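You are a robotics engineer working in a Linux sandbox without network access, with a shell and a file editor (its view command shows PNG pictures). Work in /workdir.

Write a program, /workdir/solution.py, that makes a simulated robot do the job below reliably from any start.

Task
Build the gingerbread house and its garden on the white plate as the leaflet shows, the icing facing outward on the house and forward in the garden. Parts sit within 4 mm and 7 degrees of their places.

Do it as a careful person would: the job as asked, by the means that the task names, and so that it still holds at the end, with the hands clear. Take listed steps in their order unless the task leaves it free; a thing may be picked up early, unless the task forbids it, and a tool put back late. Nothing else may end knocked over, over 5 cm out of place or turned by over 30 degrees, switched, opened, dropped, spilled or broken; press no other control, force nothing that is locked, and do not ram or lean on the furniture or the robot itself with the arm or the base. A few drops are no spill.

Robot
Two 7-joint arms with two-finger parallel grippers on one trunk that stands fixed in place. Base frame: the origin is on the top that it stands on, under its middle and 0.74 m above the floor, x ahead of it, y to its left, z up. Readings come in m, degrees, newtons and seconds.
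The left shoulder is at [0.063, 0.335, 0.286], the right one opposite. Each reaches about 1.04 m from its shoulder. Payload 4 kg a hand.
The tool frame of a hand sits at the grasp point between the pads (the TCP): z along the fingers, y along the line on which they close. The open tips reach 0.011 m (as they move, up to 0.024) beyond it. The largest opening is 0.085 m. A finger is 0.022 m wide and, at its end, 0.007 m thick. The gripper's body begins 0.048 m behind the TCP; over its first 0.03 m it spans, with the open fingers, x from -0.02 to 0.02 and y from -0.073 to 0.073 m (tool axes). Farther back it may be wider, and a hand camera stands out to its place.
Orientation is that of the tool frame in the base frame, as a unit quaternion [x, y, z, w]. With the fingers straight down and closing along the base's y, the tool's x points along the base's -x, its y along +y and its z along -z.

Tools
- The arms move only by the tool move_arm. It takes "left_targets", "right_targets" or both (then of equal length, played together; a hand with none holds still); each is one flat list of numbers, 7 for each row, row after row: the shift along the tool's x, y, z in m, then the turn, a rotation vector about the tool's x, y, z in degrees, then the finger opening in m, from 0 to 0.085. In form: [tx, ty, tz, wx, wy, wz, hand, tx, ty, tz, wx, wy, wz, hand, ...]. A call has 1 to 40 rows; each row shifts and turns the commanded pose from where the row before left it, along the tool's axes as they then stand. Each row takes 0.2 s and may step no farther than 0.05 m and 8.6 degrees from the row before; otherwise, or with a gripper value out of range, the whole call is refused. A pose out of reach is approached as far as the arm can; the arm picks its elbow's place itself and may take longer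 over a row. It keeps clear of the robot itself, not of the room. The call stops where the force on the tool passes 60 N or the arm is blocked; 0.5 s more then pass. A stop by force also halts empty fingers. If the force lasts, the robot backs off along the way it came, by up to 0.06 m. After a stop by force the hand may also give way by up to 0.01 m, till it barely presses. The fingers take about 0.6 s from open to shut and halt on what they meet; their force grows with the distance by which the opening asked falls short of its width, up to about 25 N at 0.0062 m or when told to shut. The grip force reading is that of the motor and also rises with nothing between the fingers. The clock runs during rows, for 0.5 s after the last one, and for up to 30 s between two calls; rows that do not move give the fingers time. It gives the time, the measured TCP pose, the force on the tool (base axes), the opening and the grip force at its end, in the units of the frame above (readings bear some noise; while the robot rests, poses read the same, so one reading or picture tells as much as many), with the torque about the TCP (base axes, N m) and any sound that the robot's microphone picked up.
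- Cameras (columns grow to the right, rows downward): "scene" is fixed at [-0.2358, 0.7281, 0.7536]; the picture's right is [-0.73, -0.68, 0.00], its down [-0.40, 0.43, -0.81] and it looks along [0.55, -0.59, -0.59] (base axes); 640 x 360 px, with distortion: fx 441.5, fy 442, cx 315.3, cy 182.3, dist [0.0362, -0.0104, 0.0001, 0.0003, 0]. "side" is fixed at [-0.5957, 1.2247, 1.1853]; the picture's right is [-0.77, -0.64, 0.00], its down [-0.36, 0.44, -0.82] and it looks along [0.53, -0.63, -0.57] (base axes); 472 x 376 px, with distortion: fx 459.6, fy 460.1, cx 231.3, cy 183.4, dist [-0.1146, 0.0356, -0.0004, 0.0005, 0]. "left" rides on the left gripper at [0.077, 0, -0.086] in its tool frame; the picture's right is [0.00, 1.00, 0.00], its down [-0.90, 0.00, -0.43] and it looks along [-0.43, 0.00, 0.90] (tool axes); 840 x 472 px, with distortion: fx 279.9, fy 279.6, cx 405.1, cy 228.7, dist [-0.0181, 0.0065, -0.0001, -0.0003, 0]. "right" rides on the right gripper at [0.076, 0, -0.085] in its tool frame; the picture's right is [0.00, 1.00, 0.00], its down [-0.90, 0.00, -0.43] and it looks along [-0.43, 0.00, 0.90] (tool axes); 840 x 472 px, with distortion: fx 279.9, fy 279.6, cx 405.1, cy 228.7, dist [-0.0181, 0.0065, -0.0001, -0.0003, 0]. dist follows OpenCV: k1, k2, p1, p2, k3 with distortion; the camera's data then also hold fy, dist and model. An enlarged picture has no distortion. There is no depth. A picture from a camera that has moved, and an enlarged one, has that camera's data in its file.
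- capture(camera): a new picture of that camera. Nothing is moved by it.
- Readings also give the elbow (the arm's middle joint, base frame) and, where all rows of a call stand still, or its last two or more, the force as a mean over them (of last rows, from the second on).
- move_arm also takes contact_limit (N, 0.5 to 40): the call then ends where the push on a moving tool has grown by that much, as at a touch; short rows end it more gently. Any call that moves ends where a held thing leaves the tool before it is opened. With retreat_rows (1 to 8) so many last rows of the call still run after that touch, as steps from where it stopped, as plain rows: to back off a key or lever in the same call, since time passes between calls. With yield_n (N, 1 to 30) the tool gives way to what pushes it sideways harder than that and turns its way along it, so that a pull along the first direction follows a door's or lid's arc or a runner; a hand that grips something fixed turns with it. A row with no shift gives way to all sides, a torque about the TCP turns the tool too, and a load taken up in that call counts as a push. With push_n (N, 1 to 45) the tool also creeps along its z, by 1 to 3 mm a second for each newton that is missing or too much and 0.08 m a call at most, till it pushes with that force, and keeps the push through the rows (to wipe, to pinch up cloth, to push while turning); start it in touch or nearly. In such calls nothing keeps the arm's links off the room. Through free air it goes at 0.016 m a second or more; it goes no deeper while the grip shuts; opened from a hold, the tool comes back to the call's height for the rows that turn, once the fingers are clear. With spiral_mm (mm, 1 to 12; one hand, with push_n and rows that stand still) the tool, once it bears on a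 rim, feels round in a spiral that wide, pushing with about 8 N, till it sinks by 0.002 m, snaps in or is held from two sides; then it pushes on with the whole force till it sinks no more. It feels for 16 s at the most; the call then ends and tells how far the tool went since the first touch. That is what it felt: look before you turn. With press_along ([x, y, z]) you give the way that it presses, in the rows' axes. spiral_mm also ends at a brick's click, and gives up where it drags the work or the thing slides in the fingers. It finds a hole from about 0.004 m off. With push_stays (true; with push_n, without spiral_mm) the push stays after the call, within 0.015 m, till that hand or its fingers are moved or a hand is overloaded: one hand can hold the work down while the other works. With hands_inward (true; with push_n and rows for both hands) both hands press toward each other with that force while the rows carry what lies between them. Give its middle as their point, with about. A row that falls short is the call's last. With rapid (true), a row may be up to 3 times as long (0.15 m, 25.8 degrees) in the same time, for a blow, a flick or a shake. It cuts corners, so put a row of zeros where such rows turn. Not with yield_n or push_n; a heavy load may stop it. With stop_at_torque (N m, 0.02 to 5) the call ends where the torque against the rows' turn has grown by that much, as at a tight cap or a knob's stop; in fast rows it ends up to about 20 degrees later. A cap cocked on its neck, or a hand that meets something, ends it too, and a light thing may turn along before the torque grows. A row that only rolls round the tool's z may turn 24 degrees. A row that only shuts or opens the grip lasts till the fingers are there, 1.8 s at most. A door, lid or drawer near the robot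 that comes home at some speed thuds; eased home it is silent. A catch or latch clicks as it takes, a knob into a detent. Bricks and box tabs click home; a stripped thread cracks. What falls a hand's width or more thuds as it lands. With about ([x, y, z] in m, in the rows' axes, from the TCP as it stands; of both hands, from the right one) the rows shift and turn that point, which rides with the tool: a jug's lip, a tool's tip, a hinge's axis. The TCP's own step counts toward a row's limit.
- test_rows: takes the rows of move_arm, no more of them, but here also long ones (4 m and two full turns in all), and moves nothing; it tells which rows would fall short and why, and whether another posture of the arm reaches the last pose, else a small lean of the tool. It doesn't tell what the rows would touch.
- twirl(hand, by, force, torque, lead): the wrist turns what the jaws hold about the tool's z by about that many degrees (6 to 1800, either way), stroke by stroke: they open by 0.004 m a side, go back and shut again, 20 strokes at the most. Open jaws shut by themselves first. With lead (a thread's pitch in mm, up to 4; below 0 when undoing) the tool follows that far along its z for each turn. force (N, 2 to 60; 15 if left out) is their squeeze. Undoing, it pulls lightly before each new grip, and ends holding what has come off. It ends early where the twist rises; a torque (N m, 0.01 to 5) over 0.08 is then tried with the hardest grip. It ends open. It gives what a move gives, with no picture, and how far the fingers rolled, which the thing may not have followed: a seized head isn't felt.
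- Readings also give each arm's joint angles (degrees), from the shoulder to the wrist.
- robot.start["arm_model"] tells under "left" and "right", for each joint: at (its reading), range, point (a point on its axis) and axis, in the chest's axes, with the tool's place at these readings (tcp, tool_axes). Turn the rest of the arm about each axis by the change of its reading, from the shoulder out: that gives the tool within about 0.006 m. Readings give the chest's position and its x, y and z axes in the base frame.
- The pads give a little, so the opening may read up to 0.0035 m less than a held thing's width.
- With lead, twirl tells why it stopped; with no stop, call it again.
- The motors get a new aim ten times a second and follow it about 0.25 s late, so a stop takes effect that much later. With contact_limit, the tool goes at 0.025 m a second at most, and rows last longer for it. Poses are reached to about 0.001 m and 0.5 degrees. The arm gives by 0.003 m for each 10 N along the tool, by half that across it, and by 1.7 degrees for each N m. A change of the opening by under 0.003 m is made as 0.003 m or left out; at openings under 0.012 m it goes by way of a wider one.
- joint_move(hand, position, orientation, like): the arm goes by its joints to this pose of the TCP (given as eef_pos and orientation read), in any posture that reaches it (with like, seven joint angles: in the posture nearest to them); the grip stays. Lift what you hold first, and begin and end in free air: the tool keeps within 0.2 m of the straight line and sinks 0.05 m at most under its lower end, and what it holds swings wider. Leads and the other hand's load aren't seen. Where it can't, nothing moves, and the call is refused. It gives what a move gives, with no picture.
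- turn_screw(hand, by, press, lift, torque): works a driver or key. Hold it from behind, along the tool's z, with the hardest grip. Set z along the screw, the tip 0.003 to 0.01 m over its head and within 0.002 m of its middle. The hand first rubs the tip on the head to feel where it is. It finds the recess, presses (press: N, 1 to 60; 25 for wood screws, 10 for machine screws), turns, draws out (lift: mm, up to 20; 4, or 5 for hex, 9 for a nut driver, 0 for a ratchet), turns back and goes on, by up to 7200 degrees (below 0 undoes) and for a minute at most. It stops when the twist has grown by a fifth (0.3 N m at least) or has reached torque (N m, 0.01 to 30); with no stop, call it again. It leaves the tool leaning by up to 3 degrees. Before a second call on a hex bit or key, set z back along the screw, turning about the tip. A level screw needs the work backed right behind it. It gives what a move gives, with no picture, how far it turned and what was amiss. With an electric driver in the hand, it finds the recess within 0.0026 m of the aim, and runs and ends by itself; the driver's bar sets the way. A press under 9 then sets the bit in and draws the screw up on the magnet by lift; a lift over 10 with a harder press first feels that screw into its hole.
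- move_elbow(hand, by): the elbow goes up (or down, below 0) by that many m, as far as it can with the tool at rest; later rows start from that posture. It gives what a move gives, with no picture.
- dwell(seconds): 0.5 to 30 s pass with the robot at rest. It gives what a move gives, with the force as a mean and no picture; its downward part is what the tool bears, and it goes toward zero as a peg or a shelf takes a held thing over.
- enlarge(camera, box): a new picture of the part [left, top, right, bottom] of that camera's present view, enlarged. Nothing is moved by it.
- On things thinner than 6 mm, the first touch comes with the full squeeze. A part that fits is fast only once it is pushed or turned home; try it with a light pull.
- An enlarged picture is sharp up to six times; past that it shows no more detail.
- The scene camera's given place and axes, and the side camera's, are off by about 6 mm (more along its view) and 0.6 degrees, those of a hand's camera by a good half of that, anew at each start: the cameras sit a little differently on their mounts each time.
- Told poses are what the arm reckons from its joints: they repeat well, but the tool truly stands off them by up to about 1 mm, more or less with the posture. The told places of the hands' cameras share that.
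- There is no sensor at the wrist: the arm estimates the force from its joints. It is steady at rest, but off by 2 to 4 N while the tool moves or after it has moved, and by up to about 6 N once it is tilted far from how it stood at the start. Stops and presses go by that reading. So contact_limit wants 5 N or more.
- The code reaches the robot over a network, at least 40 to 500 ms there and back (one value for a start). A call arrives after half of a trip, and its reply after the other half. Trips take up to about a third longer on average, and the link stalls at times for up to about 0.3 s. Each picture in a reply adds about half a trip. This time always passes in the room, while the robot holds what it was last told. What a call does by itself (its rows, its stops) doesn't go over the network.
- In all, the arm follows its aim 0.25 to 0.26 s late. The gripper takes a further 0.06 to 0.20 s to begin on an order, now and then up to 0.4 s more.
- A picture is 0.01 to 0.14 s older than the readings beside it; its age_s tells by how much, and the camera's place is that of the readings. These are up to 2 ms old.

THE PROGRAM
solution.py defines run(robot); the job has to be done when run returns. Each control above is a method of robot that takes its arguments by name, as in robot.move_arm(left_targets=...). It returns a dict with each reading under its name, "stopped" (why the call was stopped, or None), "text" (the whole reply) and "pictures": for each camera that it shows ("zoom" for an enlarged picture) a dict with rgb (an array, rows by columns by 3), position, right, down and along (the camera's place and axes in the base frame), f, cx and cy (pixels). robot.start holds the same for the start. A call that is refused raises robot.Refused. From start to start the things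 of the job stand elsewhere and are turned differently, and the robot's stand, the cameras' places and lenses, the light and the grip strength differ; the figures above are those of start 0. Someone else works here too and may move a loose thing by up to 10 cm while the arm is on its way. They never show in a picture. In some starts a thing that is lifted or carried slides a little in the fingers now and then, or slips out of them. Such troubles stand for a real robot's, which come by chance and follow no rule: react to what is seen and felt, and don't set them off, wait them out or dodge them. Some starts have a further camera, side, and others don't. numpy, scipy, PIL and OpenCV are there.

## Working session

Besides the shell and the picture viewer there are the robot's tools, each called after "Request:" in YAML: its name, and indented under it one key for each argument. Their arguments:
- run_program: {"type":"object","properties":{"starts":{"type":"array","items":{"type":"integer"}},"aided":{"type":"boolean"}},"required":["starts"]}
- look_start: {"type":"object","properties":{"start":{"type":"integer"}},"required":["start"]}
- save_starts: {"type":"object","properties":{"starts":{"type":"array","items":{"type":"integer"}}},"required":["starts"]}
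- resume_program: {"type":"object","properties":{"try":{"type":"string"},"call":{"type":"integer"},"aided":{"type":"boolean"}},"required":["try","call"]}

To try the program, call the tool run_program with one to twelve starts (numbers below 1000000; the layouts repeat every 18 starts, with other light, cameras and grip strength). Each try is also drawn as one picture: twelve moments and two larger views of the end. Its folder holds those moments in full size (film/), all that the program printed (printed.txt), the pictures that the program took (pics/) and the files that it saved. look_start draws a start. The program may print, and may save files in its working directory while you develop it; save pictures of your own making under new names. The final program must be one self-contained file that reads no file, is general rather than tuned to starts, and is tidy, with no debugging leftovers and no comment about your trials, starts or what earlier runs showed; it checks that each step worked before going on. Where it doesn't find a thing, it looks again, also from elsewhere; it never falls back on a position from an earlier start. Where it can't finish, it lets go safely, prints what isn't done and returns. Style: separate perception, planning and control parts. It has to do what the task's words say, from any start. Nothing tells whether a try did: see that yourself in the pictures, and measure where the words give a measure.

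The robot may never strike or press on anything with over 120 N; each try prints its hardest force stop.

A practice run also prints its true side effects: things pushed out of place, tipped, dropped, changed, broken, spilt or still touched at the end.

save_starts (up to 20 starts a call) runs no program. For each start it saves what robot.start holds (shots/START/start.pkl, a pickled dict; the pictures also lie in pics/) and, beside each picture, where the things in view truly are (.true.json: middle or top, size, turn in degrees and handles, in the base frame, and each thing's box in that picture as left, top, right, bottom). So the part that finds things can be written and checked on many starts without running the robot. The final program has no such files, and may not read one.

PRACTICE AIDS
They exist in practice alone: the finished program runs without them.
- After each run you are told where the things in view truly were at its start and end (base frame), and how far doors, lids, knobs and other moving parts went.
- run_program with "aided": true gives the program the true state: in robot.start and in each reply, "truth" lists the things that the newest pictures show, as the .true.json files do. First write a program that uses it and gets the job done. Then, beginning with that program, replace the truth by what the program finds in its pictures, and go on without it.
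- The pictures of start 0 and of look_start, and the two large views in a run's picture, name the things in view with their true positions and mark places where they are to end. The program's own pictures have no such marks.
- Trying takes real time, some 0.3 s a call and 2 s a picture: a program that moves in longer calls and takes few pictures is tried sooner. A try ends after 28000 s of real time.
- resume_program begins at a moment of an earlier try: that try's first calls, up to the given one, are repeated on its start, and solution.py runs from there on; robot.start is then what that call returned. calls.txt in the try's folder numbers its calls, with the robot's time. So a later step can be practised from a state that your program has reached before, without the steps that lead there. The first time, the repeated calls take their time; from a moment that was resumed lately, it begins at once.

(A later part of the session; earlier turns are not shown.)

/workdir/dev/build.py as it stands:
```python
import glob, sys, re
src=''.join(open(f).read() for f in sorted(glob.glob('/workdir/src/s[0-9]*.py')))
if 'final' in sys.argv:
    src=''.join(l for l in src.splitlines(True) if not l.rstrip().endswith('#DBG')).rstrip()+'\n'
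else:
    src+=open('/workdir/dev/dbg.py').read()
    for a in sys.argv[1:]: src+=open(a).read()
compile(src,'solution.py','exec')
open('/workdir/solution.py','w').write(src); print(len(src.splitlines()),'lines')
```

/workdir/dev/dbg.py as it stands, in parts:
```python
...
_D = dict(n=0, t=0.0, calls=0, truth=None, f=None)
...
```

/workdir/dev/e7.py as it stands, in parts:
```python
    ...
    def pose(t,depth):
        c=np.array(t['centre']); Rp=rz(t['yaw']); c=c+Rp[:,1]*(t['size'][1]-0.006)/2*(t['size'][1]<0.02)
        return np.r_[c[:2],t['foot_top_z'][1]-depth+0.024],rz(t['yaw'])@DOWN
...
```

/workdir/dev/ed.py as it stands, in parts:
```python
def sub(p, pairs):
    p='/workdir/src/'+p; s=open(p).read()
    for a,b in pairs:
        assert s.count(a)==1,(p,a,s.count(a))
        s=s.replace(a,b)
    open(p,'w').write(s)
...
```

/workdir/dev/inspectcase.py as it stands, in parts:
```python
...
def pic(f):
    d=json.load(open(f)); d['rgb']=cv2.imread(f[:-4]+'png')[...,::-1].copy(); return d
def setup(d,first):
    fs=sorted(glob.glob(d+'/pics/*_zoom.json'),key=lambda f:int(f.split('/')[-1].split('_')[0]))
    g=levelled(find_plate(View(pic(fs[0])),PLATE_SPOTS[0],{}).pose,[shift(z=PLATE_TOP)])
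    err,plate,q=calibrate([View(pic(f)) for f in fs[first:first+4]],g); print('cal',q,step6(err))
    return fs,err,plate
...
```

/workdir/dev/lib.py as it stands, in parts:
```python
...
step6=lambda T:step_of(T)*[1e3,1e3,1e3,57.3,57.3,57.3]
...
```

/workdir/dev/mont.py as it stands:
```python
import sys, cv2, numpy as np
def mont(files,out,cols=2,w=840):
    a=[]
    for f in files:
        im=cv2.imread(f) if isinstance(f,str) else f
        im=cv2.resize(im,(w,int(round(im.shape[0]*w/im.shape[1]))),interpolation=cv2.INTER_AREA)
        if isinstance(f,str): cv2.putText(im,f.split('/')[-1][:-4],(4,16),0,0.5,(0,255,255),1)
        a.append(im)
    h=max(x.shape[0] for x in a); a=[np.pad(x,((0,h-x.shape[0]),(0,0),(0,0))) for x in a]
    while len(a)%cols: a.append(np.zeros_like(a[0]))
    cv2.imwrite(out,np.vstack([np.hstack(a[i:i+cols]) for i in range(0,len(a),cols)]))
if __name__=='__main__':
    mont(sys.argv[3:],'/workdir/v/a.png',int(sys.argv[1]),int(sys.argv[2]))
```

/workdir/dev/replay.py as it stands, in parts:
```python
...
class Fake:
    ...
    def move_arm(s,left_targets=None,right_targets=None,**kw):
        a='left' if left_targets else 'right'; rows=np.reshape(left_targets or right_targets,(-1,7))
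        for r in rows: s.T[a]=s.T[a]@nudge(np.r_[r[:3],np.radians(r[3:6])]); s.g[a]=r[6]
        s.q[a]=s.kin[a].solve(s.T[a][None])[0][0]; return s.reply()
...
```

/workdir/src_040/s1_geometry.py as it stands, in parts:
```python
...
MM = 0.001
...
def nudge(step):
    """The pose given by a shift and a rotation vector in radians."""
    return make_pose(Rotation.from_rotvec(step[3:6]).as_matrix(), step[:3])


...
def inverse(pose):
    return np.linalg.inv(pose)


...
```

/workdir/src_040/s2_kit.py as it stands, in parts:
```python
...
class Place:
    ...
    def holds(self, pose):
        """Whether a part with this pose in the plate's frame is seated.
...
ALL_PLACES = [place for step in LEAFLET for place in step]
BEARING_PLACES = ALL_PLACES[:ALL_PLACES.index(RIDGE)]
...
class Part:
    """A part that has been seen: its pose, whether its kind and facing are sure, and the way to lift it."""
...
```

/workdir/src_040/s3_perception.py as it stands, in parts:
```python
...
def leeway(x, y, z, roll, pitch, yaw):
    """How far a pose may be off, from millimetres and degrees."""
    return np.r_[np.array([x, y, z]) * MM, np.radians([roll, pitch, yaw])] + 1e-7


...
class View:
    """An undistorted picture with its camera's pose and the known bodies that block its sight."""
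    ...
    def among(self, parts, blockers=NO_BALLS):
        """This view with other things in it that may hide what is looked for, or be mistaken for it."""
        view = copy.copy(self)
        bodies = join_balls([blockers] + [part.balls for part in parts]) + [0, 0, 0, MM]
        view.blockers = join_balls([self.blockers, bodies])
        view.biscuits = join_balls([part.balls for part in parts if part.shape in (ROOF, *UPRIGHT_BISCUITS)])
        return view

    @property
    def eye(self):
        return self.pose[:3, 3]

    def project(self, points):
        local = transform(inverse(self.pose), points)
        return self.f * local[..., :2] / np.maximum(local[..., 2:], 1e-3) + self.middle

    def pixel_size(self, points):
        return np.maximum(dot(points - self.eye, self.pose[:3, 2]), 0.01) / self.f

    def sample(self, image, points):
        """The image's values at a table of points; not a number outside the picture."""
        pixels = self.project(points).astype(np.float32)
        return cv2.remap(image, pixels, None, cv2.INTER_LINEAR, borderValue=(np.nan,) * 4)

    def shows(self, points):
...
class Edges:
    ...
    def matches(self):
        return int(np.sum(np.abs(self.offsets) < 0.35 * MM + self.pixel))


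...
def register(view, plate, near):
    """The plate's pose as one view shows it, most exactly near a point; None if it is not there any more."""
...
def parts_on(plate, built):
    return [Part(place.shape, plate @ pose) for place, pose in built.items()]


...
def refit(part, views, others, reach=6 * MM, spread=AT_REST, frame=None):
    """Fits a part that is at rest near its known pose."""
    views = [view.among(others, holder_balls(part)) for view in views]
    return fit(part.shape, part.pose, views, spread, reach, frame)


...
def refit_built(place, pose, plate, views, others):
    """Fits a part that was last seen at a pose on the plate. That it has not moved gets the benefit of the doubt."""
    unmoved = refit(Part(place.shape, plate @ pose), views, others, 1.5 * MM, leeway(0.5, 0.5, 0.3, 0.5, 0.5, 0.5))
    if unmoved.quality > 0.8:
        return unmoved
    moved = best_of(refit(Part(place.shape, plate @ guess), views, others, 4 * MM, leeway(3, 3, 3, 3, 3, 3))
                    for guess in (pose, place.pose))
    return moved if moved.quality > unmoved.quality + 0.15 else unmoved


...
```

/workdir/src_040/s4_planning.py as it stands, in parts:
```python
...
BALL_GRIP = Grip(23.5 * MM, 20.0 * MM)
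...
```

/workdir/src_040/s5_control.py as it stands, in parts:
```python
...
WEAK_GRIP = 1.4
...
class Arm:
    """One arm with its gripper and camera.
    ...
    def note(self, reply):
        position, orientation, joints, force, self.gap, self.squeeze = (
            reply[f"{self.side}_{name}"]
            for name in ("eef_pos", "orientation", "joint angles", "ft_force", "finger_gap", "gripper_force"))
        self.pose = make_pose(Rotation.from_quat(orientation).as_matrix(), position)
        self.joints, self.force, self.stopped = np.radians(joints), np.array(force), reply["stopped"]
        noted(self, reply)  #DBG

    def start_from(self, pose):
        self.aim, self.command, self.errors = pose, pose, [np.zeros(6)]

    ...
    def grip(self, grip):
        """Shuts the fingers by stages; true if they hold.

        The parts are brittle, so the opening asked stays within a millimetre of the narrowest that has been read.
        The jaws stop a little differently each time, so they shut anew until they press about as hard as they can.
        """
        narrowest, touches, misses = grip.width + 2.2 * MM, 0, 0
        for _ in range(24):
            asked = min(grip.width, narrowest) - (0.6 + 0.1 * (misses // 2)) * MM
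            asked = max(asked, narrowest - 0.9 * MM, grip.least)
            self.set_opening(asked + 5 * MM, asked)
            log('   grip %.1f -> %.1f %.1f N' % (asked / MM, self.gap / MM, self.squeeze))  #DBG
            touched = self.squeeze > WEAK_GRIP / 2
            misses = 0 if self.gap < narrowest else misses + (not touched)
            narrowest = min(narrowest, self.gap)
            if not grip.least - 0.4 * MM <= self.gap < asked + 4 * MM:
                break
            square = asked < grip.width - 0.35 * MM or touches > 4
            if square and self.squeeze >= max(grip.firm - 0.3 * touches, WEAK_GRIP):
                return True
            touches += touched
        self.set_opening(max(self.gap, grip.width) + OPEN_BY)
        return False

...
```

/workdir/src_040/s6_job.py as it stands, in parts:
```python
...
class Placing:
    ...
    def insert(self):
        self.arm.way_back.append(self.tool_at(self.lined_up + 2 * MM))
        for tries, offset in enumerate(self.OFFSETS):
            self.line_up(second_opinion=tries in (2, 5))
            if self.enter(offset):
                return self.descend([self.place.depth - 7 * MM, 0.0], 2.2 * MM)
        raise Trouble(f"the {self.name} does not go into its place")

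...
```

View /workdir/v/a.png

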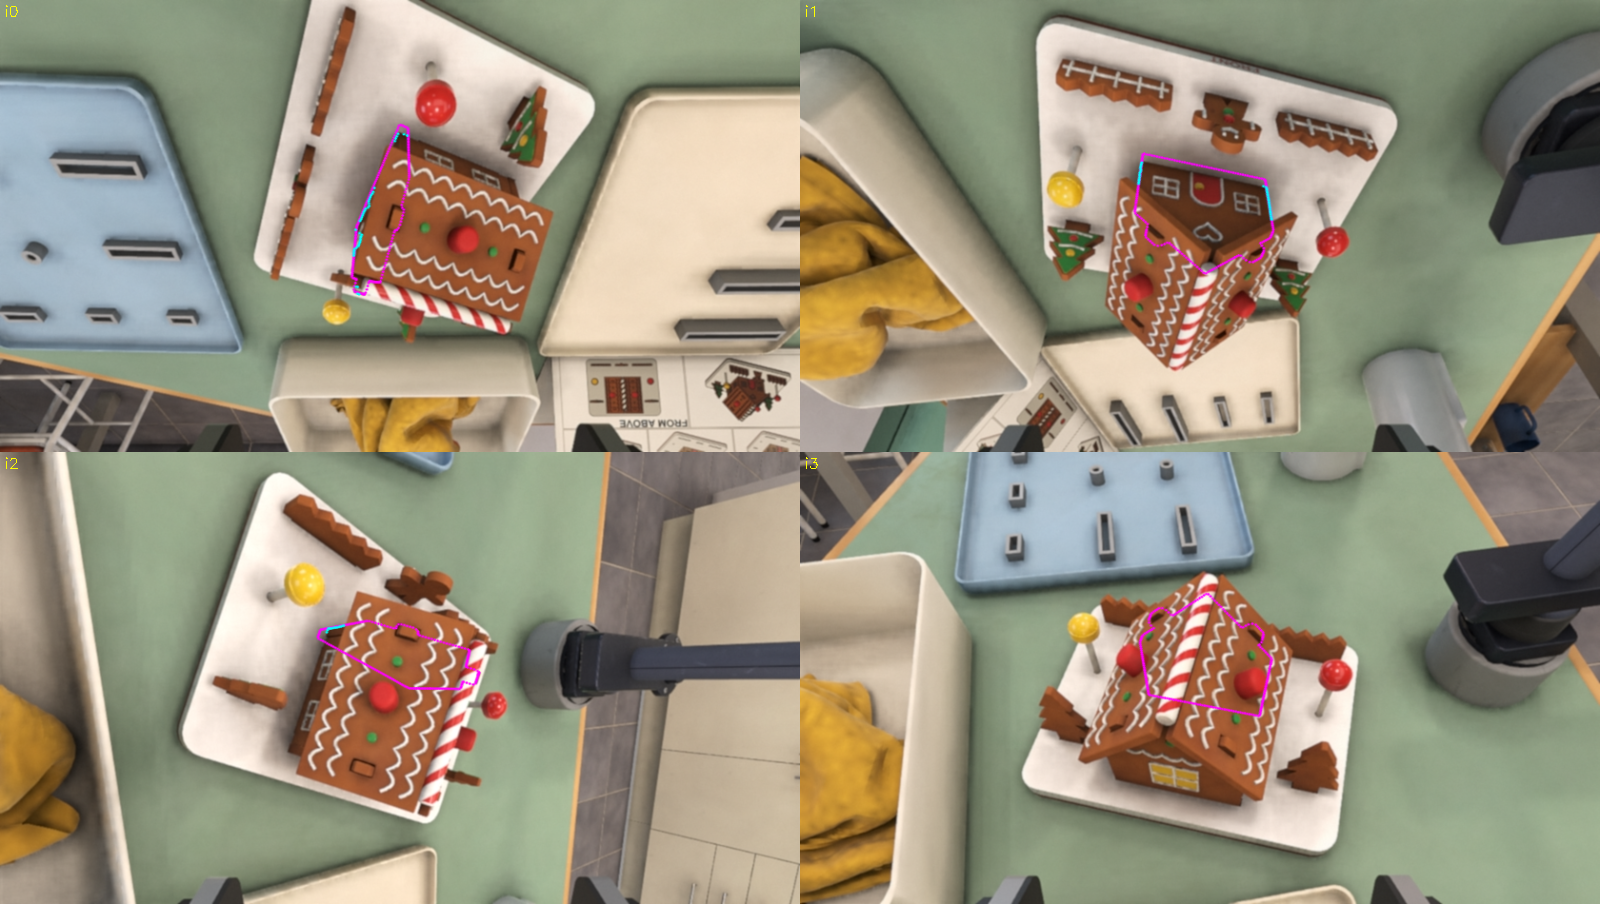

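```bash
cd /workdir; grep -n "BEARING_PLACES =" -B3 -A2 src/s2_kit.py; cat > dev/inspect2.py <<'EOF'
from inspectcase import *
rng=np.random.default_rng(0)
fs,err,plate=setup(sys.argv[1],1)
for n in range(int(sys.argv[2])):
    built={p:p.pose@nudge(rng.normal(size=6)*leeway(.4,.4,.3,.4,.3,.3)) for p in ALL_PLACES}; views=[View(pic(f),err) for f in fs[-4:]]
    for v in views:
        s=register(v.among(parts_on(plate,built)),plate,plate[:3,3]); v.pose=plate@inverse(s)@v.pose
    for place in BEARING_PLACES:
        others=parts_on(plate,{o:p for o,p in built.items() if o is not place})
        u=refit(Part(place.shape,plate@built[place]),views,others,1.5*MM,leeway(0.5,0.5,0.3,0.5,0.5,0.5))
        f=refit_built(place,built[place],plate,views,others)
        if not(f.quality>0.4 and place.holds(inverse(plate)@f.pose)) and f.in_sight>40:
            print(n,place.shape.name,'unmoved %.2f'%u.quality,[(e.matches(),e.expected) for e in u.traces],'q %.2f'%f.quality,[(e.matches(),e.expected) for e in f.traces],step6(inverse(plate@place.pose)@f.pose),flush=True)
EOF
cd dev; python3 inspect2.py ../runs/040_start161 20
```

```text
257-    [slot(FENCE, -73, -78), slot(FENCE, 73, -78), slot(MAN, 0, -78)],
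258-]
259-ALL_PLACES = [place for step in LEAFLET for place in step]
260:BEARING_PLACES = ALL_PLACES[:ALL_PLACES.index(RIDGE)]
261-
262-
cal 0.9784509681449094 [-2.46 -1.85  2.74 -0.27  0.15 -0.05]
4 side wall unmoved 0.15 [(3, 5), (0, 0), (0, 0), (0, 0)] q 0.49 [(22, 40), (0, 0), (0, 0), (0, 5)] [-2.97 -3.01 -0.11 -0.24 -0.05  0.93]
7 side wall unmoved 0.10 [(2, 3), (0, 0), (0, 0), (0, 0)] q 0.46 [(19, 34), (0, 0), (0, 0), (0, 7)] [-2.98 -3.32 -0.26 -0.46  0.24  0.73]
```

```bash
cd /workdir; python3 - <<'EOF'
import glob,itertools
L=[l.split() for l in open('runs/040_start161/calls.txt')]
fs=sorted(glob.glob('runs/040_start161/pics/*_zoom.png'),key=lambda f:int(f.split('/')[-1].split('_')[0]))
n=0; out=[]
for l in L:
    if l[3]=='enlarge': l.append(fs[n].split('/')[-1]); n+=1
for k,g in itertools.groupby(L,key=lambda l:l[3]):
    g=list(g)
    if 430<int(g[0][0])<600: out.append('%s@%s(c%s)x%d%s'%(k[:5],g[0][1],g[0][0],len(g),':'+g[0][-1][:3] if k=='enlarge' else ''))
print(' '.join(out))
EOF
```

```text
enlar@805.9(c432)x2:477 move_@808.2(c434)x2 enlar@809.6(c436)x2:481 move_@811.4(c438)x2 enlar@812.8(c440)x2:486 move_@815.0(c442)x2 enlar@816.2(c444)x2:490 move_@818.4(c446)x3 enlar@820.9(c449)x2:495 move_@823.0(c451)x4 enlar@828.0(c455)x2:501 joint@832.2(c457)x1 move_@833.8(c458)x2 joint@844.1(c460)x6 enlar@857.2(c466)x1:513 move_@859.0(c467)x1 enlar@859.2(c468)x1:515 move_@860.5(c469)x30 joint@916.6(c499)x5 move_@926.9(c504)x1 joint@930.3(c505)x2 enlar@933.8(c507)x1:555 joint@938.3(c508)x2 move_@943.2(c510)x1 joint@946.4(c511)x2 enlar@949.6(c513)x1:561 joint@952.2(c514)x1 enlar@952.5(c515)x1:564 joint@955.9(c516)x1 enlar@956.1(c517)x1:566 joint@961.6(c518)x3 enlar@968.1(c521)x1:570 joint@970.7(c522)x1 enlar@970.9(c523)x1:572 joint@974.4(c524)x1 enlar@974.6(c525)x1:574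 move_@984.6(c526)x1 joint@985.6(c527)x3 enlar@992.3(c530)x1:579 move_@994.2(c531)x1 enlar@994.4(c532)x1:581 move_@995.7(c533)x11 joint@1016.3(c544)x5 enlar@1026.8(c549)x2:599 move_@1029.3(c551)x2 enlar@1033.1(c553)x2:603 move_@1036.6(c555)x2 enlar@1037.8(c557)x2:607 move_@1040.6(c559)x3 enlar@1043.1(c562)x2:612 move_@1046.3(c564)x4 enlar@1051.4(c568)x2:618 joint@1055.5(c570)x2 move_@1059.3(c572)x1 joint@1062.2(c573)x4 enlar@1072.0(c577)x1:628 joint@1074.4(c578)x1 enlar@1074.6(c579)x1:630 joint@1078.2(c580)x1 enlar@1078.5(c581)x1:632 move_@1110.3(c582)x1 joint@1111.4(c583)x2 enlar@1114.4(c585)x1:637 move_@1117.0(c586)x1 enlar@1117.2(c587)x1:639 move_@1118.4(c588)x12
```

```bash
cd /workdir; P=runs/040_start161/pics; python3 dev/mont.py 3 600 $P/513_zoom.png $P/515_zoom.png $P/570_zoom.png $P/574_zoom.png $P/579_zoom.png $P/581_zoom.png; sed -n 466,500p runs/040_start161/calls.txt | awk '{printf "%s:%s:%s ",$1,$2,substr($4,1,5)}'; cat $P/515_zoom.json; echo; cat $P/581_zoom.json
```

```text
466:857.2:enlar 467:859.0:move_ 468:859.2:enlar 469:860.5:move_ 470:862.6:move_ 471:864.2:move_ 472:866.1:move_ 473:868.1:move_ 474:870.0:move_ 475:871.9:move_ 476:873.9:move_ 477:875.8:move_ 478:877.8:move_ 479:879.7:move_ 480:881.7:move_ 481:883.6:move_ 482:885.5:move_ 483:887.5:move_ 484:889.4:move_ 485:891.4:move_ 486:893.3:move_ 487:895.3:move_ 488:897.2:move_ 489:899.2:move_ 490:901.1:move_ 491:903.2:move_ 492:905.2:move_ 493:907.1:move_ 494:909.1:move_ 495:910.5:move_ 496:912.2:move_ 497:913.4:move_ 498:915.6:move_ 499:916.6:joint 500:919.2:joint {"position": [0.2287, -0.3913, 0.2168], "right": [-0.9645, 0.2641, -0.0006], "down": [0.2382, 0.871, 0.4295], "along": [0.1141, 0.4141, -0.903], "f": 562.0, "cx": 413.6, "cy": 259.8, "age_s": 0.04}
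{"position": [0.3212, -0.2971, 0.2166], "right": [0.2705, -0.9628, -0.0004], "down": [-0.8701, -0.2446, 0.4279], "along": [-0.412, -0.1154, -0.9038], "f": 563.6, "cx": 414.7, "cy": 258.9, "age_s": 0.036}
```

View /workdir/v/a.png

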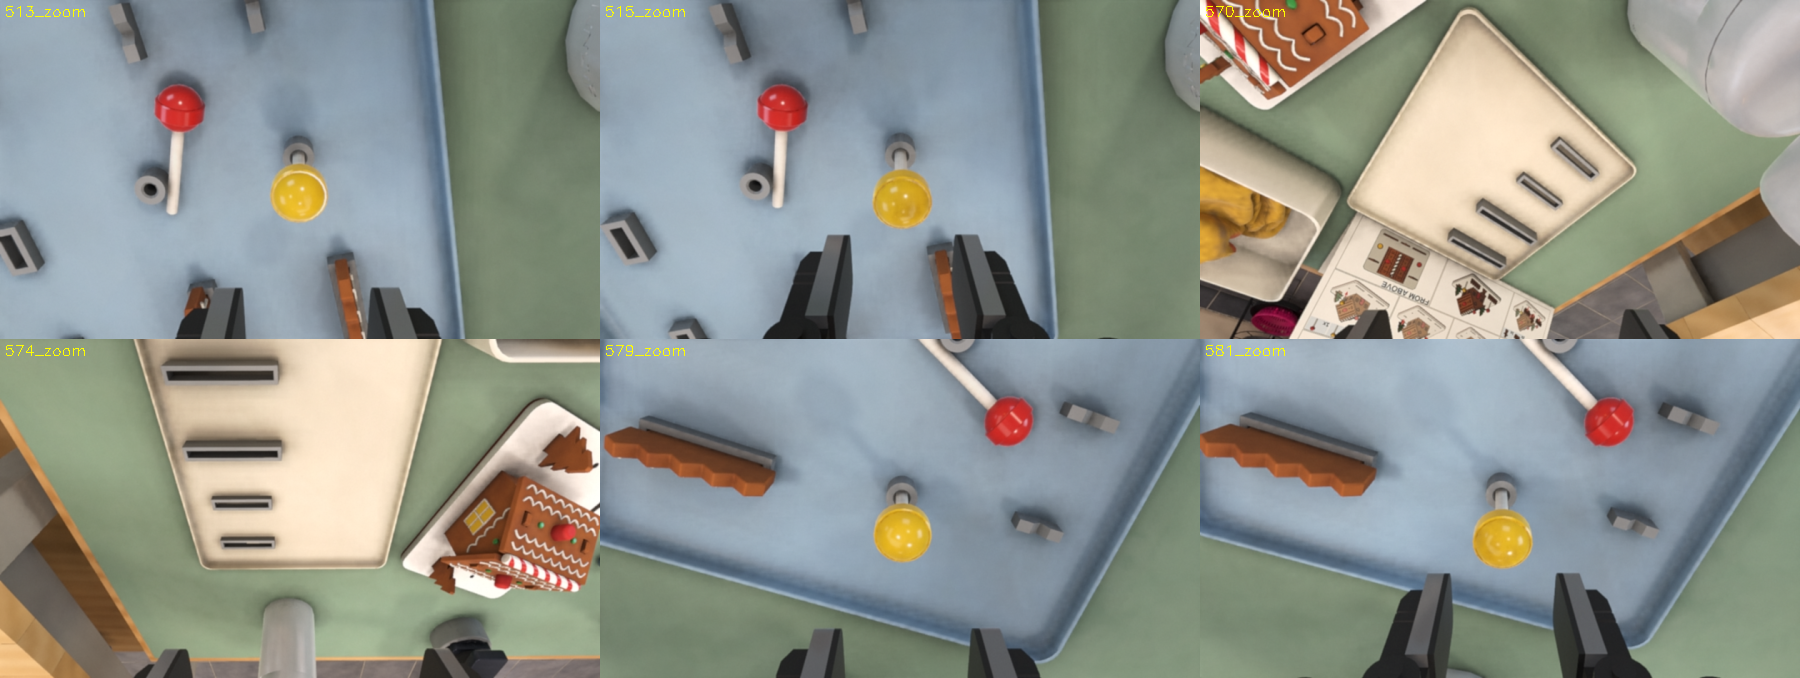

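```bash
cd /workdir; cat > solution.py <<'EOF'
import numpy as np
MM=1e-3
def run(robot):
    width,least,firm,WEAK=23.5*MM,20*MM,2.9,1.4
    narrowest,touches,misses=width+2.2*MM,0,0
    print(robot.start['right_eef_pos'],robot.start['right_finger_gap'],robot.start['right_ft_force'])
    for n in range(24):
        asked=min(width,narrowest)-(0.6+0.1*(misses//2))*MM
        asked=max(asked,narrowest-0.9*MM,least)
        r=robot.move_arm(right_targets=np.ravel([[0,0,0,0,0,0,o] for o in (asked+5*MM,asked) for _ in range(2)]).tolist())
        gap,sq=r['right_finger_gap'],r['right_gripper_force']
        print('%d ask %.2f gap %.1f sq %.1f'%(n,asked/MM,gap/MM,sq),r['right_ft_force'])
        touched=sq>WEAK/2
        misses=0 if gap<narrowest else misses+(not touched)
        narrowest=min(narrowest,gap)
        square=asked<width-0.35*MM or touches>4
        if square and sq>=max(firm-0.3*touches,WEAK): print('ok'); return
        touches+=touched
EOF
```

```text
(no output)
```

Request:
resume_program:
  try: "040_start161"
  call: 470

```text
start 161: the program ran to its end; ended at 909 s after 24 calls; force stops 0; side effects: none; picture: runs/041_start161/film.png
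truly, at the start (base frame, m): building plate middle [0.268, 0.017, 0.008], turned -23.0 degrees; door gable middle [0.368, 0.384, 0.063], turned -90.0 degrees; window gable middle [0.443, 0.384, 0.063], turned -90.0 degrees; side wall biscuit middle [0.299, 0.384, 0.037], turned -90.0 degrees; side wall biscuit middle [0.234, 0.384, 0.037], turned -90.0 degrees; biscuit tree middle [0.421, -0.221, 0.043], turned -93.0 degrees; biscuit tree middle [0.417, -0.306, 0.043], turned -93.0 degrees; gingerbread man middle [0.413, -0.391, 0.04], turned -93.0 degrees; biscuit fence middle [0.243, -0.218, 0.026], turned -93.0 degrees; biscuit fence middle [0.328, -0.222, 0.026], turned -93.0 degrees; roof biscuit middle [0.411, 0.249, 0.016], turned -90.0 degrees; roof biscuit middle [0.267, 0.249, 0.016], turned -90.0 degrees; candy stick middle [0.279, -0.395, 0.021], turned -93.0 degrees; red lollipop middle [0.3, -0.329, 0.014], turned -40.0 degrees; yellow lollipop middle [0.248, -0.318, 0.042], turned -93.0 degrees; yellow t-shirt middle [0.589, 0.03, 0.04], its own corners (two of the hem, then the upper outer ends) [[0.508, 0.035, 0.007], [0.584, 0.053, 0.006], [0.605, -0.068, 0.006], [0.528, 0.103, 0.008]], the middle of its top edge [0.681, -0.023, 0.007], 17% lying open
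truly, at the end (base frame, m): building plate middle [0.268, 0.017, 0.008], turned -23.0 degrees; door gable middle [0.26, -0.001, 0.063], turned -23.0 degrees; window gable middle [0.299, 0.086, 0.063], turned 157.0 degrees; side wall biscuit middle [0.322, 0.025, 0.037], turned 67.0 degrees; side wall biscuit middle [0.237, 0.061, 0.037], turned -113.0 degrees; biscuit tree middle [0.2, 0.1, 0.043], turned -23.0 degrees; biscuit tree middle [0.376, 0.024, 0.043], turned -23.0 degrees; gingerbread man middle [0.413, -0.391, 0.04], turned -93.0 degrees; biscuit fence middle [0.243, -0.218, 0.026], turned -93.0 degrees; biscuit fence middle [0.328, -0.222, 0.026], turned -93.0 degrees; roof biscuit middle [0.314, 0.027, 0.099], turned 156.0 degrees; roof biscuit middle [0.244, 0.058, 0.099], turned -24.0 degrees; candy stick middle [0.28, 0.043, 0.126], turned -24.0 degrees; red lollipop middle [0.309, -0.335, 0.014], turned -65.0 degrees; yellow lollipop middle [0.248, -0.318, 0.042], turned -93.0 degrees; blue biscuit tray middle [0.324, -0.302, 0.01], turned -93.0 degrees
[0.3468, -0.53, 0.4227] 0.0156 [0.6, 0.6, -2.7]
0 ask 24.80 gap 25.0 sq 0.0 [0.6, 0.6, -2.7]
1 ask 24.10 gap 23.8 sq 0.1 [0.7, 0.6, -2.7]
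2 ask 22.90 gap 22.6 sq 0.0 [0.7, 0.5, -2.7]
3 ask 22.00 gap 21.5 sq 0.0 [0.7, 0.5, -2.7]
4 ask 20.90 gap 20.7 sq 0.1 [0.7, 0.6, -2.7]
5 ask 20.10 gap 19.5 sq 0.1 [0.6, 0.5, -2.7]
6 ask 20.00 gap 19.5 sq 0.1 [0.7, 0.5, -2.8]
7 ask 20.00 gap 19.5 sq 0.0 [0.6, 0.5, -2.7]
8 ask 20.00 gap 19.5 sq 0.1 [0.6, 0.5, -2.7]
9 ask 20.00 gap 19.5 sq 0.1 [0.6, 0.5, -2.7]
10 ask 20.00 gap 19.5 sq 0.0 [0.7, 0.6, -2.7]
11 ask 20.00 gap 19.5 sq 0.0 [0.7, 0.5, -2.7]
12 ask 20.00 gap 19.5 sq 0.2 [-0.2, 0.4, -3.0]
13 ask 20.00 gap 19.5 sq 0.1 [-0.2, 0.4, -2.9]
14 ask 20.00 gap 19.5 sq 0.0 [-0.2, 0.4, -3.0]
15 ask 20.00 gap 19.5 sq 0.0 [-0.2, 0.3, -3.0]
16 ask 20.00 gap 19.5 sq 0.0 [-0.2, 0.4, -3.0]
17 ask 20.00 gap 19.5 sq 0.1 [-0.2, 0.4, -3.0]
18 ask 20.00 gap 19.5 sq 0.1 [-0.2, 0.4, -3.0]
19 ask 20.00 gap 19.5 sq 0.0 [-0.2, 0.4, -3.0]
20 ask 20.00 gap 19.5 sq 0.1 [-0.2, 0.4, -3.1]
21 ask 20.00 gap 19.5 sq 0.0 [-0.2, 0.3, -3.1]
22 ask 20.00 gap 19.5 sq 0.1 [-0.2, 0.4, -3.1]
23 ask 20.00 gap 19.5 sq 0.0 [-0.2, 0.4, -3.1]
```

```bash
cd /workdir; python3 dev/build.py final; cmp solution.py runs/040_start161/solution.py && echo "final restored"
```

```text
2146 lines
final restored
```

```bash
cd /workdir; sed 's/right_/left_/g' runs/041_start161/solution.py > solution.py
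```

```text
(no output)
```

Request:
resume_program:
  try: "040_start161"
  call: 470

```text
start 161: the program ran to its end; ended at 909 s after 24 calls; force stops 0; side effects: none; picture: runs/042_start161/film.png
truly, at the start (base frame, m): building plate middle [0.268, 0.017, 0.008], turned -23.0 degrees; door gable middle [0.368, 0.384, 0.063], turned -90.0 degrees; window gable middle [0.443, 0.384, 0.063], turned -90.0 degrees; side wall biscuit middle [0.299, 0.384, 0.037], turned -90.0 degrees; side wall biscuit middle [0.234, 0.384, 0.037], turned -90.0 degrees; biscuit tree middle [0.421, -0.221, 0.043], turned -93.0 degrees; biscuit tree middle [0.417, -0.306, 0.043], turned -93.0 degrees; gingerbread man middle [0.413, -0.391, 0.04], turned -93.0 degrees; biscuit fence middle [0.243, -0.218, 0.026], turned -93.0 degrees; biscuit fence middle [0.328, -0.222, 0.026], turned -93.0 degrees; roof biscuit middle [0.411, 0.249, 0.016], turned -90.0 degrees; roof biscuit middle [0.267, 0.249, 0.016], turned -90.0 degrees; candy stick middle [0.279, -0.395, 0.021], turned -93.0 degrees; red lollipop middle [0.3, -0.329, 0.014], turned -40.0 degrees; yellow lollipop middle [0.248, -0.318, 0.042], turned -93.0 degrees; yellow t-shirt middle [0.589, 0.03, 0.04], its own corners (two of the hem, then the upper outer ends) [[0.508, 0.035, 0.007], [0.584, 0.053, 0.006], [0.605, -0.068, 0.006], [0.528, 0.103, 0.008]], the middle of its top edge [0.681, -0.023, 0.007], 17% lying open
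truly, at the end (base frame, m): building plate middle [0.268, 0.017, 0.008], turned -23.0 degrees; window gable middle [0.299, 0.086, 0.063], turned 157.0 degrees; side wall biscuit middle [0.237, 0.061, 0.037], turned -113.0 degrees; biscuit tree middle [0.2, 0.1, 0.043], turned -23.0 degrees; biscuit tree middle [0.376, 0.024, 0.043], turned -23.0 degrees; gingerbread man middle [0.413, -0.391, 0.04], turned -93.0 degrees; biscuit fence middle [0.243, -0.218, 0.026], turned -93.0 degrees; biscuit fence middle [0.328, -0.222, 0.026], turned -93.0 degrees; roof biscuit middle [0.314, 0.027, 0.099], turned 156.0 degrees; roof biscuit middle [0.244, 0.058, 0.099], turned -24.0 degrees; candy stick middle [0.28, 0.043, 0.126], turned -24.0 degrees; red lollipop middle [0.309, -0.335, 0.014], turned -65.0 degrees; yellow lollipop middle [0.248, -0.318, 0.042], turned -93.0 degrees; blue biscuit tray middle [0.324, -0.302, 0.01], turned -93.0 degrees
[0.2485, -0.3181, 0.0842] 0.0328 [0.4, 0.9, 0.0]
0 ask 24.80 gap 25.0 sq 0.0 [0.3, 0.9, -0.1]
1 ask 24.10 gap 25.0 sq 0.0 [0.3, 0.9, -0.1]
2 ask 24.10 gap 25.0 sq 0.0 [0.3, 0.9, -0.1]
3 ask 24.10 gap 25.0 sq 0.0 [0.4, 0.9, -0.2]
4 ask 24.10 gap 25.0 sq 0.0 [0.4, 0.8, -0.1]
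5 ask 24.10 gap 25.0 sq 0.2 [0.3, 0.8, -0.1]
6 ask 24.10 gap 25.0 sq 0.1 [0.5, 0.8, -0.1]
7 ask 24.10 gap 25.0 sq 0.0 [0.5, 0.9, -0.1]
8 ask 24.10 gap 25.0 sq 0.1 [0.4, 0.8, -0.1]
9 ask 24.10 gap 25.0 sq 0.1 [0.4, 0.8, -0.2]
10 ask 24.10 gap 25.0 sq 0.1 [0.5, 0.8, -0.1]
11 ask 24.10 gap 25.0 sq 0.0 [0.4, 0.8, -0.1]
12 ask 24.10 gap 25.0 sq 0.0 [0.4, 0.9, -0.3]
13 ask 24.10 gap 25.0 sq 0.0 [0.6, 0.9, -0.2]
14 ask 24.10 gap 25.0 sq 0.0 [0.4, 0.7, -0.2]
15 ask 24.10 gap 25.0 sq 0.1 [0.4, 0.8, -0.2]
16 ask 24.10 gap 25.0 sq 0.1 [0.4, 0.9, -0.1]
17 ask 24.10 gap 25.0 sq 0.0 [0.4, 0.9, -0.3]
18 ask 24.10 gap 25.0 sq 0.1 [0.5, 0.9, -0.3]
19 ask 24.10 gap 25.0 sq 0.1 [0.5, 0.8, -0.1]
20 ask 24.10 gap 25.0 sq 0.1 [0.4, 0.7, -0.2]
21 ask 24.10 gap 25.0 sq 0.1 [0.4, 0.7, -0.3]
22 ask 24.10 gap 25.0 sq 0.1 [0.4, 0.7, -0.3]
23 ask 24.10 gap 25.0 sq 0.0 [0.5, 0.8, -0.1]
```

```bash
cd /workdir; python3 dev/build.py final; cmp solution.py runs/040_start161/solution.py && echo "final restored"
```

```text
2146 lines
final restored
```

```bash
cd /workdir; python3 - <<'EOF'
import glob,re,collections,numpy as np
seqs=[]
for f in sorted(glob.glob('runs/03[3-9]_*/log.txt')):
    cur=[];name=''
    for l in open(f):
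        m=re.search(r'== (.*) by (\w+)',l)
        if m: name=m[1]+' '+m[2]
        m=re.search(r'grip ([\d.]+) -> ([\d.]+) ([\d.]+) N',l)
        if m: cur.append(tuple(map(float,m.groups())))
        elif cur and 'TEXT' not in l: seqs.append((f.split('/')[1],name,cur)); cur=[]
print(len(seqs),collections.Counter(len(s[2]) for s in seqs).most_common())
free=[(a,g) for _,_,s in seqs for a,g,f in s if f<0.25]
e=np.array([g-a for a,g in free]); print('free err',len(e),np.round(np.percentile(e,[0,1,10,50,90,99,100]),2))
rep=[(s[i][1]-s[i][0],s[i+1][1]-s[i+1][0]) for _,_,s in seqs for i in range(len(s)-1) if s[i][2]<0.25 and s[i+1][2]<0.25 and abs(s[i][0]-s[i+1][0])<0.05]
print('same ask twice',len(rep),'same answer',sum(abs(a-b)<0.06 for a,b in rep)); print(np.round(rep[:30],1).tolist())
for r,n,s in sorted(seqs,key=lambda s:-len(s[2]))[:14]: print(r,n,' '.join('%.1f>%.1f/%.1f'%x for x in s))
EOF
```

```text
654 [(4, 191), (5, 133), (3, 80), (6, 67), (7, 58), (8, 49), (9, 23), (10, 17), (12, 10), (11, 8), (13, 7), (2, 4), (24, 3), (15, 2), (17, 1), (14, 1)]
free err 1453 [-1.2 -1.1 -0.6  0.1  0.9  0.9  1.3]
same ask twice 202 same answer 112
[[0.9, 0.6], [0.9, 0.6], [0.9, 0.6], [0.9, 0.2], [0.9, 0.1], [0.9, 0.1], [0.9, -0.2], [0.9, 0.9], [0.9, 0.9], [0.9, 0.4], [0.9, 0.7], [0.9, 0.9], [0.9, 0.7], [0.9, -0.3], [0.9, 0.9], [0.9, 0.4], [0.6, 0.6], [0.9, -0.2], [0.9, 0.1], [0.9, 0.1], [0.4, 0.4], [0.4, 0.7], [0.9, 0.5], [0.9, 0.6], [0.9, 0.6], [0.9, 0.9], [0.9, 0.9], [0.9, 0.9], [0.6, 0.6], [0.9, 0.6]]
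033_start119 roof right 18.3>18.9/0.1 18.0>17.5/0.0 16.6>16.7/0.0 16.1>15.7/0.1 15.8>15.7/0.0 15.8>15.7/0.0 15.8>15.7/0.1 15.8>15.7/0.1 15.8>15.7/0.0 15.8>15.7/0.1 15.8>15.7/0.0 15.8>15.7/0.1 15.8>15.7/0.0 15.8>15.7/0.0 15.8>15.7/0.0 15.8>15.7/0.1 15.8>15.7/0.1 15.8>15.7/0.1 15.8>15.7/0.0 15.8>15.7/0.0 15.8>15.7/0.0 15.8>15.7/0.2 15.8>15.7/0.1 15.8>15.7/0.2
034_start123 roof left 18.3>18.4/0.1 17.5>17.2/0.0 16.4>16.4/0.0 15.8>16.4/0.0 15.8>16.4/0.2 15.8>16.4/0.1 15.8>16.4/0.1 15.8>16.4/0.1 15.8>16.4/0.1 15.8>16.4/0.1 15.8>16.4/0.1 15.8>16.4/0.1 15.8>16.4/0.0 15.8>16.4/0.1 15.8>16.4/0.2 15.8>16.4/0.1 15.8>16.4/0.0 15.8>16.4/0.0 15.8>16.4/0.1 15.8>16.4/0.2 15.8>16.4/0.0 15.8>16.4/0.1 15.8>16.4/0.1 15.8>16.4/0.0
034_start125 roof right 18.3>18.2/0.0 17.3>18.2/0.1 17.3>18.2/0.0 17.3>18.2/0.1 17.3>18.2/0.1 17.3>18.2/0.1 17.3>18.2/0.1 17.3>18.2/0.1 17.3>18.2/0.0 17.3>18.2/0.1 17.3>18.2/0.0 17.3>18.2/0.1 17.3>18.2/0.1 17.3>18.2/0.1 17.3>18.2/0.1 17.3>18.2/0.1 17.3>18.2/0.1 17.3>18.2/0.0 17.3>18.2/0.1 17.3>18.2/0.0 17.3>18.2/0.1 17.3>18.2/0.1 17.3>18.2/0.0 17.3>18.2/0.0
034_start124 yellow lollipop left 24.8>24.9/0.2 24.0>23.9/0.0 23.0>23.6/0.8 22.9>23.6/0.0 22.9>23.6/1.3 22.9>23.6/0.4 22.8>23.6/0.6 22.8>23.6/0.3 22.7>23.6/1.2 22.7>23.6/0.7 22.7>23.6/1.2 22.7>23.6/1.0 22.7>23.6/1.3 22.7>23.6/0.2 22.7>23.6/0.9 22.7>23.6/0.4 22.7>23.6/1.6
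034_start127 red lollipop left 24.8>24.8/0.0 23.9>24.1/0.6 23.2>24.1/1.2 23.2>24.1/0.4 23.2>24.1/1.4 23.2>24.1/0.7 23.2>24.1/1.4 23.2>24.1/0.6 23.2>24.1/1.2 23.2>24.1/1.3 23.2>24.1/0.8 23.2>24.1/0.5 23.2>24.1/1.1 23.2>24.1/1.1 23.2>24.1/1.4
035_start111 red lollipop right 24.8>24.8/0.1 23.9>24.1/0.6 23.2>23.7/1.7 22.9>23.7/0.2 22.9>23.7/2.0 22.9>23.7/0.9 22.9>23.7/0.6 22.8>23.7/1.6 22.8>23.7/1.0 22.8>23.7/0.2 22.8>23.3/1.3 22.7>23.3/1.1 22.7>23.3/0.4 22.7>23.3/0.1 22.6>23.3/1.4
038_start160 red lollipop left 24.8>24.8/0.0 23.9>24.1/0.1 23.2>23.8/0.9 22.9>23.8/1.7 22.9>23.8/0.4 22.9>23.8/1.4 22.9>23.8/1.0 22.9>23.8/1.6 22.9>23.8/0.7 22.9>23.8/1.2 22.9>23.8/0.0 22.9>23.8/1.3 22.9>23.8/0.0 22.9>23.8/1.7
033_start115 yellow lollipop left 24.8>25.0/0.1 24.1>24.2/0.5 23.3>23.8/1.4 22.9>23.8/0.5 22.9>23.8/1.6 22.9>23.8/0.1 22.9>23.8/1.4 22.9>23.8/0.1 22.9>23.8/0.8 22.9>23.8/1.0 22.9>23.8/1.2 22.9>23.8/1.1 22.9>23.8/1.8
033_start117 yellow lollipop left 24.8>24.8/0.1 23.9>24.1/0.0 23.2>23.7/0.6 22.9>23.7/0.4 22.9>23.7/1.2 22.9>23.7/0.5 22.8>23.7/1.8 22.8>23.7/0.5 22.8>23.7/1.6 22.8>23.7/0.2 22.8>23.7/1.5 22.8>23.7/0.6 22.8>23.7/1.9
034_start122 red lollipop right 24.8>24.8/0.0 23.9>23.9/0.1 23.0>23.7/1.0 22.9>23.7/0.4 22.9>23.7/1.1 22.9>23.7/1.2 22.9>23.7/0.4 22.8>23.7/1.5 22.8>23.7/0.9 22.8>23.7/0.2 22.8>23.2/1.2 22.6>23.7/0.8 22.6>23.2/1.4
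034_start127 fence left 8.2>8.8/0.1 7.9>8.0/0.1 7.1>8.0/0.1 7.1>8.0/0.1 7.1>8.0/0.1 7.1>7.7/0.0 6.8>7.7/0.0 6.8>7.7/0.0 6.8>6.6/0.1 6.1>6.6/1.5 6.1>6.6/2.0 6.1>6.6/1.9 6.1>6.6/2.5
038_start152 roof right 18.3>18.4/0.0 17.5>17.6/0.0 16.7>16.8/0.1 16.2>16.8/0.1 16.2>16.8/0.0 16.1>16.8/1.0 16.1>16.8/0.5 16.1>16.8/1.3 16.1>16.8/0.7 16.0>16.8/2.1 16.0>16.4/1.2 15.8>16.4/1.6 15.8>16.8/1.9
038_start153 red lollipop right 7.5>8.1/0.1 7.2>8.1/0.0 7.2>8.1/0.2 7.2>8.1/0.1 7.2>8.1/0.1 7.2>8.1/0.0 7.2>8.1/0.1 7.2>6.4/0.1 5.6>6.0/1.1 5.5>6.0/0.5 5.5>6.0/0.0 5.5>6.0/0.1 5.5>6.0/4.0
038_start160 yellow lollipop left 24.8>24.4/0.1 23.5>23.8/0.8 22.9>23.8/1.2 22.9>23.8/0.7 22.9>23.8/1.3 22.9>23.8/0.3 22.9>23.8/1.7 22.9>23.8/0.6 22.9>23.8/1.4 22.9>23.8/0.8 22.9>23.8/1.3 22.9>23.8/0.7 22.9>23.8/1.8
```

```bash
cd /workdir; cat > solution.py <<'EOF'
import numpy as np
MM=1e-3
def run(robot):
    def go(side,*os):
        r=robot.move_arm(**{side+'_targets':np.ravel([[0,0,0,0,0,0,o*MM] for o in os]).tolist()})
        return r[side+'_finger_gap']/MM,r[side+'_gripper_force']
    def cyc(side,a,w,n=2): return '%.1f'%go(side,*[a+w]*n,a,a)[0]
    print('left',cyc('left',24.8,5),[cyc('left',24.1,5) for _ in range(3)],[cyc('left',24.1,5+0.6*(k%4)) for k in range(1,13)])
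    for a in (24.1,17.3,7.2):
        print(a,'same',' '.join(cyc('right',a,5) for _ in range(10)))
        print(a,'vary.6',' '.join(cyc('right',a,5+0.6*(k%4)) for k in range(12)))
        print(a,'vary1.3',' '.join(cyc('right',a,5+1.3*(k%4)) for k in range(12)))
        print(a,'rows',' '.join(cyc('right',a,5,1+k%3) for k in range(12)))
EOF
```

```text
(no output)
```

Request:
resume_program:
  try: "040_start161"
  call: 470

```text
start 161: the program ran to its end; ended at 1166 s after 154 calls; force stops 0; side effects: none; picture: runs/043_start161/film.png
truly, at the start (base frame, m): building plate middle [0.268, 0.017, 0.008], turned -23.0 degrees; door gable middle [0.368, 0.384, 0.063], turned -90.0 degrees; window gable middle [0.443, 0.384, 0.063], turned -90.0 degrees; side wall biscuit middle [0.299, 0.384, 0.037], turned -90.0 degrees; side wall biscuit middle [0.234, 0.384, 0.037], turned -90.0 degrees; biscuit tree middle [0.421, -0.221, 0.043], turned -93.0 degrees; biscuit tree middle [0.417, -0.306, 0.043], turned -93.0 degrees; gingerbread man middle [0.413, -0.391, 0.04], turned -93.0 degrees; biscuit fence middle [0.243, -0.218, 0.026], turned -93.0 degrees; biscuit fence middle [0.328, -0.222, 0.026], turned -93.0 degrees; roof biscuit middle [0.411, 0.249, 0.016], turned -90.0 degrees; roof biscuit middle [0.267, 0.249, 0.016], turned -90.0 degrees; candy stick middle [0.279, -0.395, 0.021], turned -93.0 degrees; red lollipop middle [0.3, -0.329, 0.014], turned -40.0 degrees; yellow lollipop middle [0.248, -0.318, 0.042], turned -93.0 degrees; yellow t-shirt middle [0.589, 0.03, 0.04], its own corners (two of the hem, then the upper outer ends) [[0.508, 0.035, 0.007], [0.584, 0.053, 0.006], [0.605, -0.068, 0.006], [0.528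, 0.103, 0.008]], the middle of its top edge [0.681, -0.023, 0.007], 17% lying open
truly, at the end (base frame, m): building plate middle [0.268, 0.017, 0.008], turned -23.0 degrees; window gable middle [0.299, 0.086, 0.063], turned 157.0 degrees; side wall biscuit middle [0.237, 0.061, 0.037], turned -113.0 degrees; biscuit tree middle [0.2, 0.1, 0.043], turned -23.0 degrees; biscuit tree middle [0.376, 0.024, 0.043], turned -23.0 degrees; gingerbread man middle [0.413, -0.391, 0.04], turned -93.0 degrees; biscuit fence middle [0.243, -0.218, 0.026], turned -93.0 degrees; biscuit fence middle [0.328, -0.222, 0.026], turned -93.0 degrees; roof biscuit middle [0.314, 0.027, 0.099], turned 156.0 degrees; roof biscuit middle [0.244, 0.058, 0.099], turned -24.0 degrees; candy stick middle [0.28, 0.043, 0.126], turned -24.0 degrees; red lollipop middle [0.309, -0.335, 0.014], turned -65.0 degrees; yellow lollipop middle [0.248, -0.318, 0.042], turned -93.0 degrees; blue biscuit tray middle [0.324, -0.302, 0.01], turned -93.0 degrees
left 25.0 ['25.0', '25.0', '25.0'] ['25.0', '25.0', '25.0', '25.0', '25.0', '25.0', '25.0', '25.0', '25.0', '25.0', '25.0', '25.0']
24.1 same 23.8 23.8 23.8 23.8 23.8 23.8 23.8 23.8 23.8 23.8
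24.1 vary.6 23.8 23.8 23.8 23.8 23.8 23.8 23.8 23.8 23.8 23.8 23.8 23.8
24.1 vary1.3 23.8 23.8 23.8 23.8 23.8 23.8 23.8 23.8 23.8 23.8 23.8 23.8
24.1 rows 25.0 25.0 25.0 25.0 25.0 25.0 25.0 25.0 25.0 25.0 25.0 25.0
17.3 same 17.5 17.5 17.5 17.5 17.5 17.5 17.5 17.5 17.5 17.5
17.3 vary.6 17.5 17.5 17.5 17.5 17.5 17.5 17.5 17.5 17.5 17.5 17.5 17.5
17.3 vary1.3 17.5 17.5 17.5 17.5 17.5 17.5 17.5 17.5 17.5 17.5 17.5 17.5
17.3 rows 17.5 17.5 17.5 17.5 17.5 17.5 17.5 17.5 17.5 17.5 17.5 17.5
7.2 same 7.0 6.2 7.0 8.2 6.2 6.6 7.4 7.4 7.0 6.6
7.2 vary.6 7.4 7.4 7.0 6.2 6.2 7.0 6.2 6.2 7.0 5.9 6.2 6.6
7.2 vary1.3 8.2 8.2 6.2 6.6 7.0 6.6 8.2 7.4 7.4 6.6 8.2 6.2
7.2 rows 6.2 7.0 6.2 6.2 7.0 6.2 6.6 7.4 7.0 6.6 7.4 7.4
```

```bash
cd /workdir; python3 dev/build.py final; cmp solution.py runs/040_start161/solution.py && echo "final restored"
```

```text
2146 lines
final restored
```

```bash
cd /workdir/dev; cat > /tmp/e.py <<'EOF'
import sys; sys.path.insert(0,'/workdir/dev')
from ed import *
sub('s5_control.py',[('''        The parts are brittle, so the opening asked stays within a millimetre of the narrowest that has been read.
        The jaws stop a little differently each time, so they shut anew until they press about as hard as they can.
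        """
        narrowest, touches, misses = grip.width + 2.2 * MM, 0, 0
''','''        The parts are brittle, so the opening asked stays within a millimetre of the narrowest that has been read,
        unless the jaws keep stalling there in free air. They shut anew until they press about as hard as they can.
        """
        narrowest, touches, misses, stalls = grip.width + 2.2 * MM, 0, 0, 0
'''),
('''            asked = max(asked, narrowest - 0.9 * MM, grip.least)
''','''            asked = max(asked, narrowest - (0.9 if stalls < 5 else 1.15) * MM, grip.least)
'''),
('''            narrowest = min(narrowest, self.gap)
''','''            stalls = 0 if self.gap < narrowest or self.squeeze > WEAK_GRIP / 4 else stalls + 1
            narrowest = min(narrowest, self.gap)
''')])
sub('s3_perception.py',[('''    @property
    def quality(self):
        """The share of the silhouette in sight that lies on an edge."""
        return sum(edges.matches() for edges in self.traces) / max(self.in_sight, 20)
''','''    @property
    def matches(self):
        return sum(edges.matches() for edges in self.traces)

    @property
    def quality(self):
        """The share of the silhouette in sight that lies on an edge."""
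        return self.matches / max(self.in_sight, 20)
'''),
('''    return moved if moved.quality > unmoved.quality + 0.15 else unmoved
''','''    return moved if moved.quality > unmoved.quality + 0.15 and moved.matches > unmoved.matches + 30 else unmoved
''')])
EOF
python3 /tmp/e.py; cat > grip_only.py <<'EOF'

def run(robot):
    import sys
    _D['f'] = sys.stdout
    arm = Arm.__new__(Arm); arm.robot, arm.side, arm.held = robot, 'left', None
    arm.note(robot.start); arm.start_from(arm.pose)
    print(arm.grip(BALL_GRIP))
EOF
cd ..; python3 dev/build.py dev/grip_only.py
```

```text
2258 lines
```

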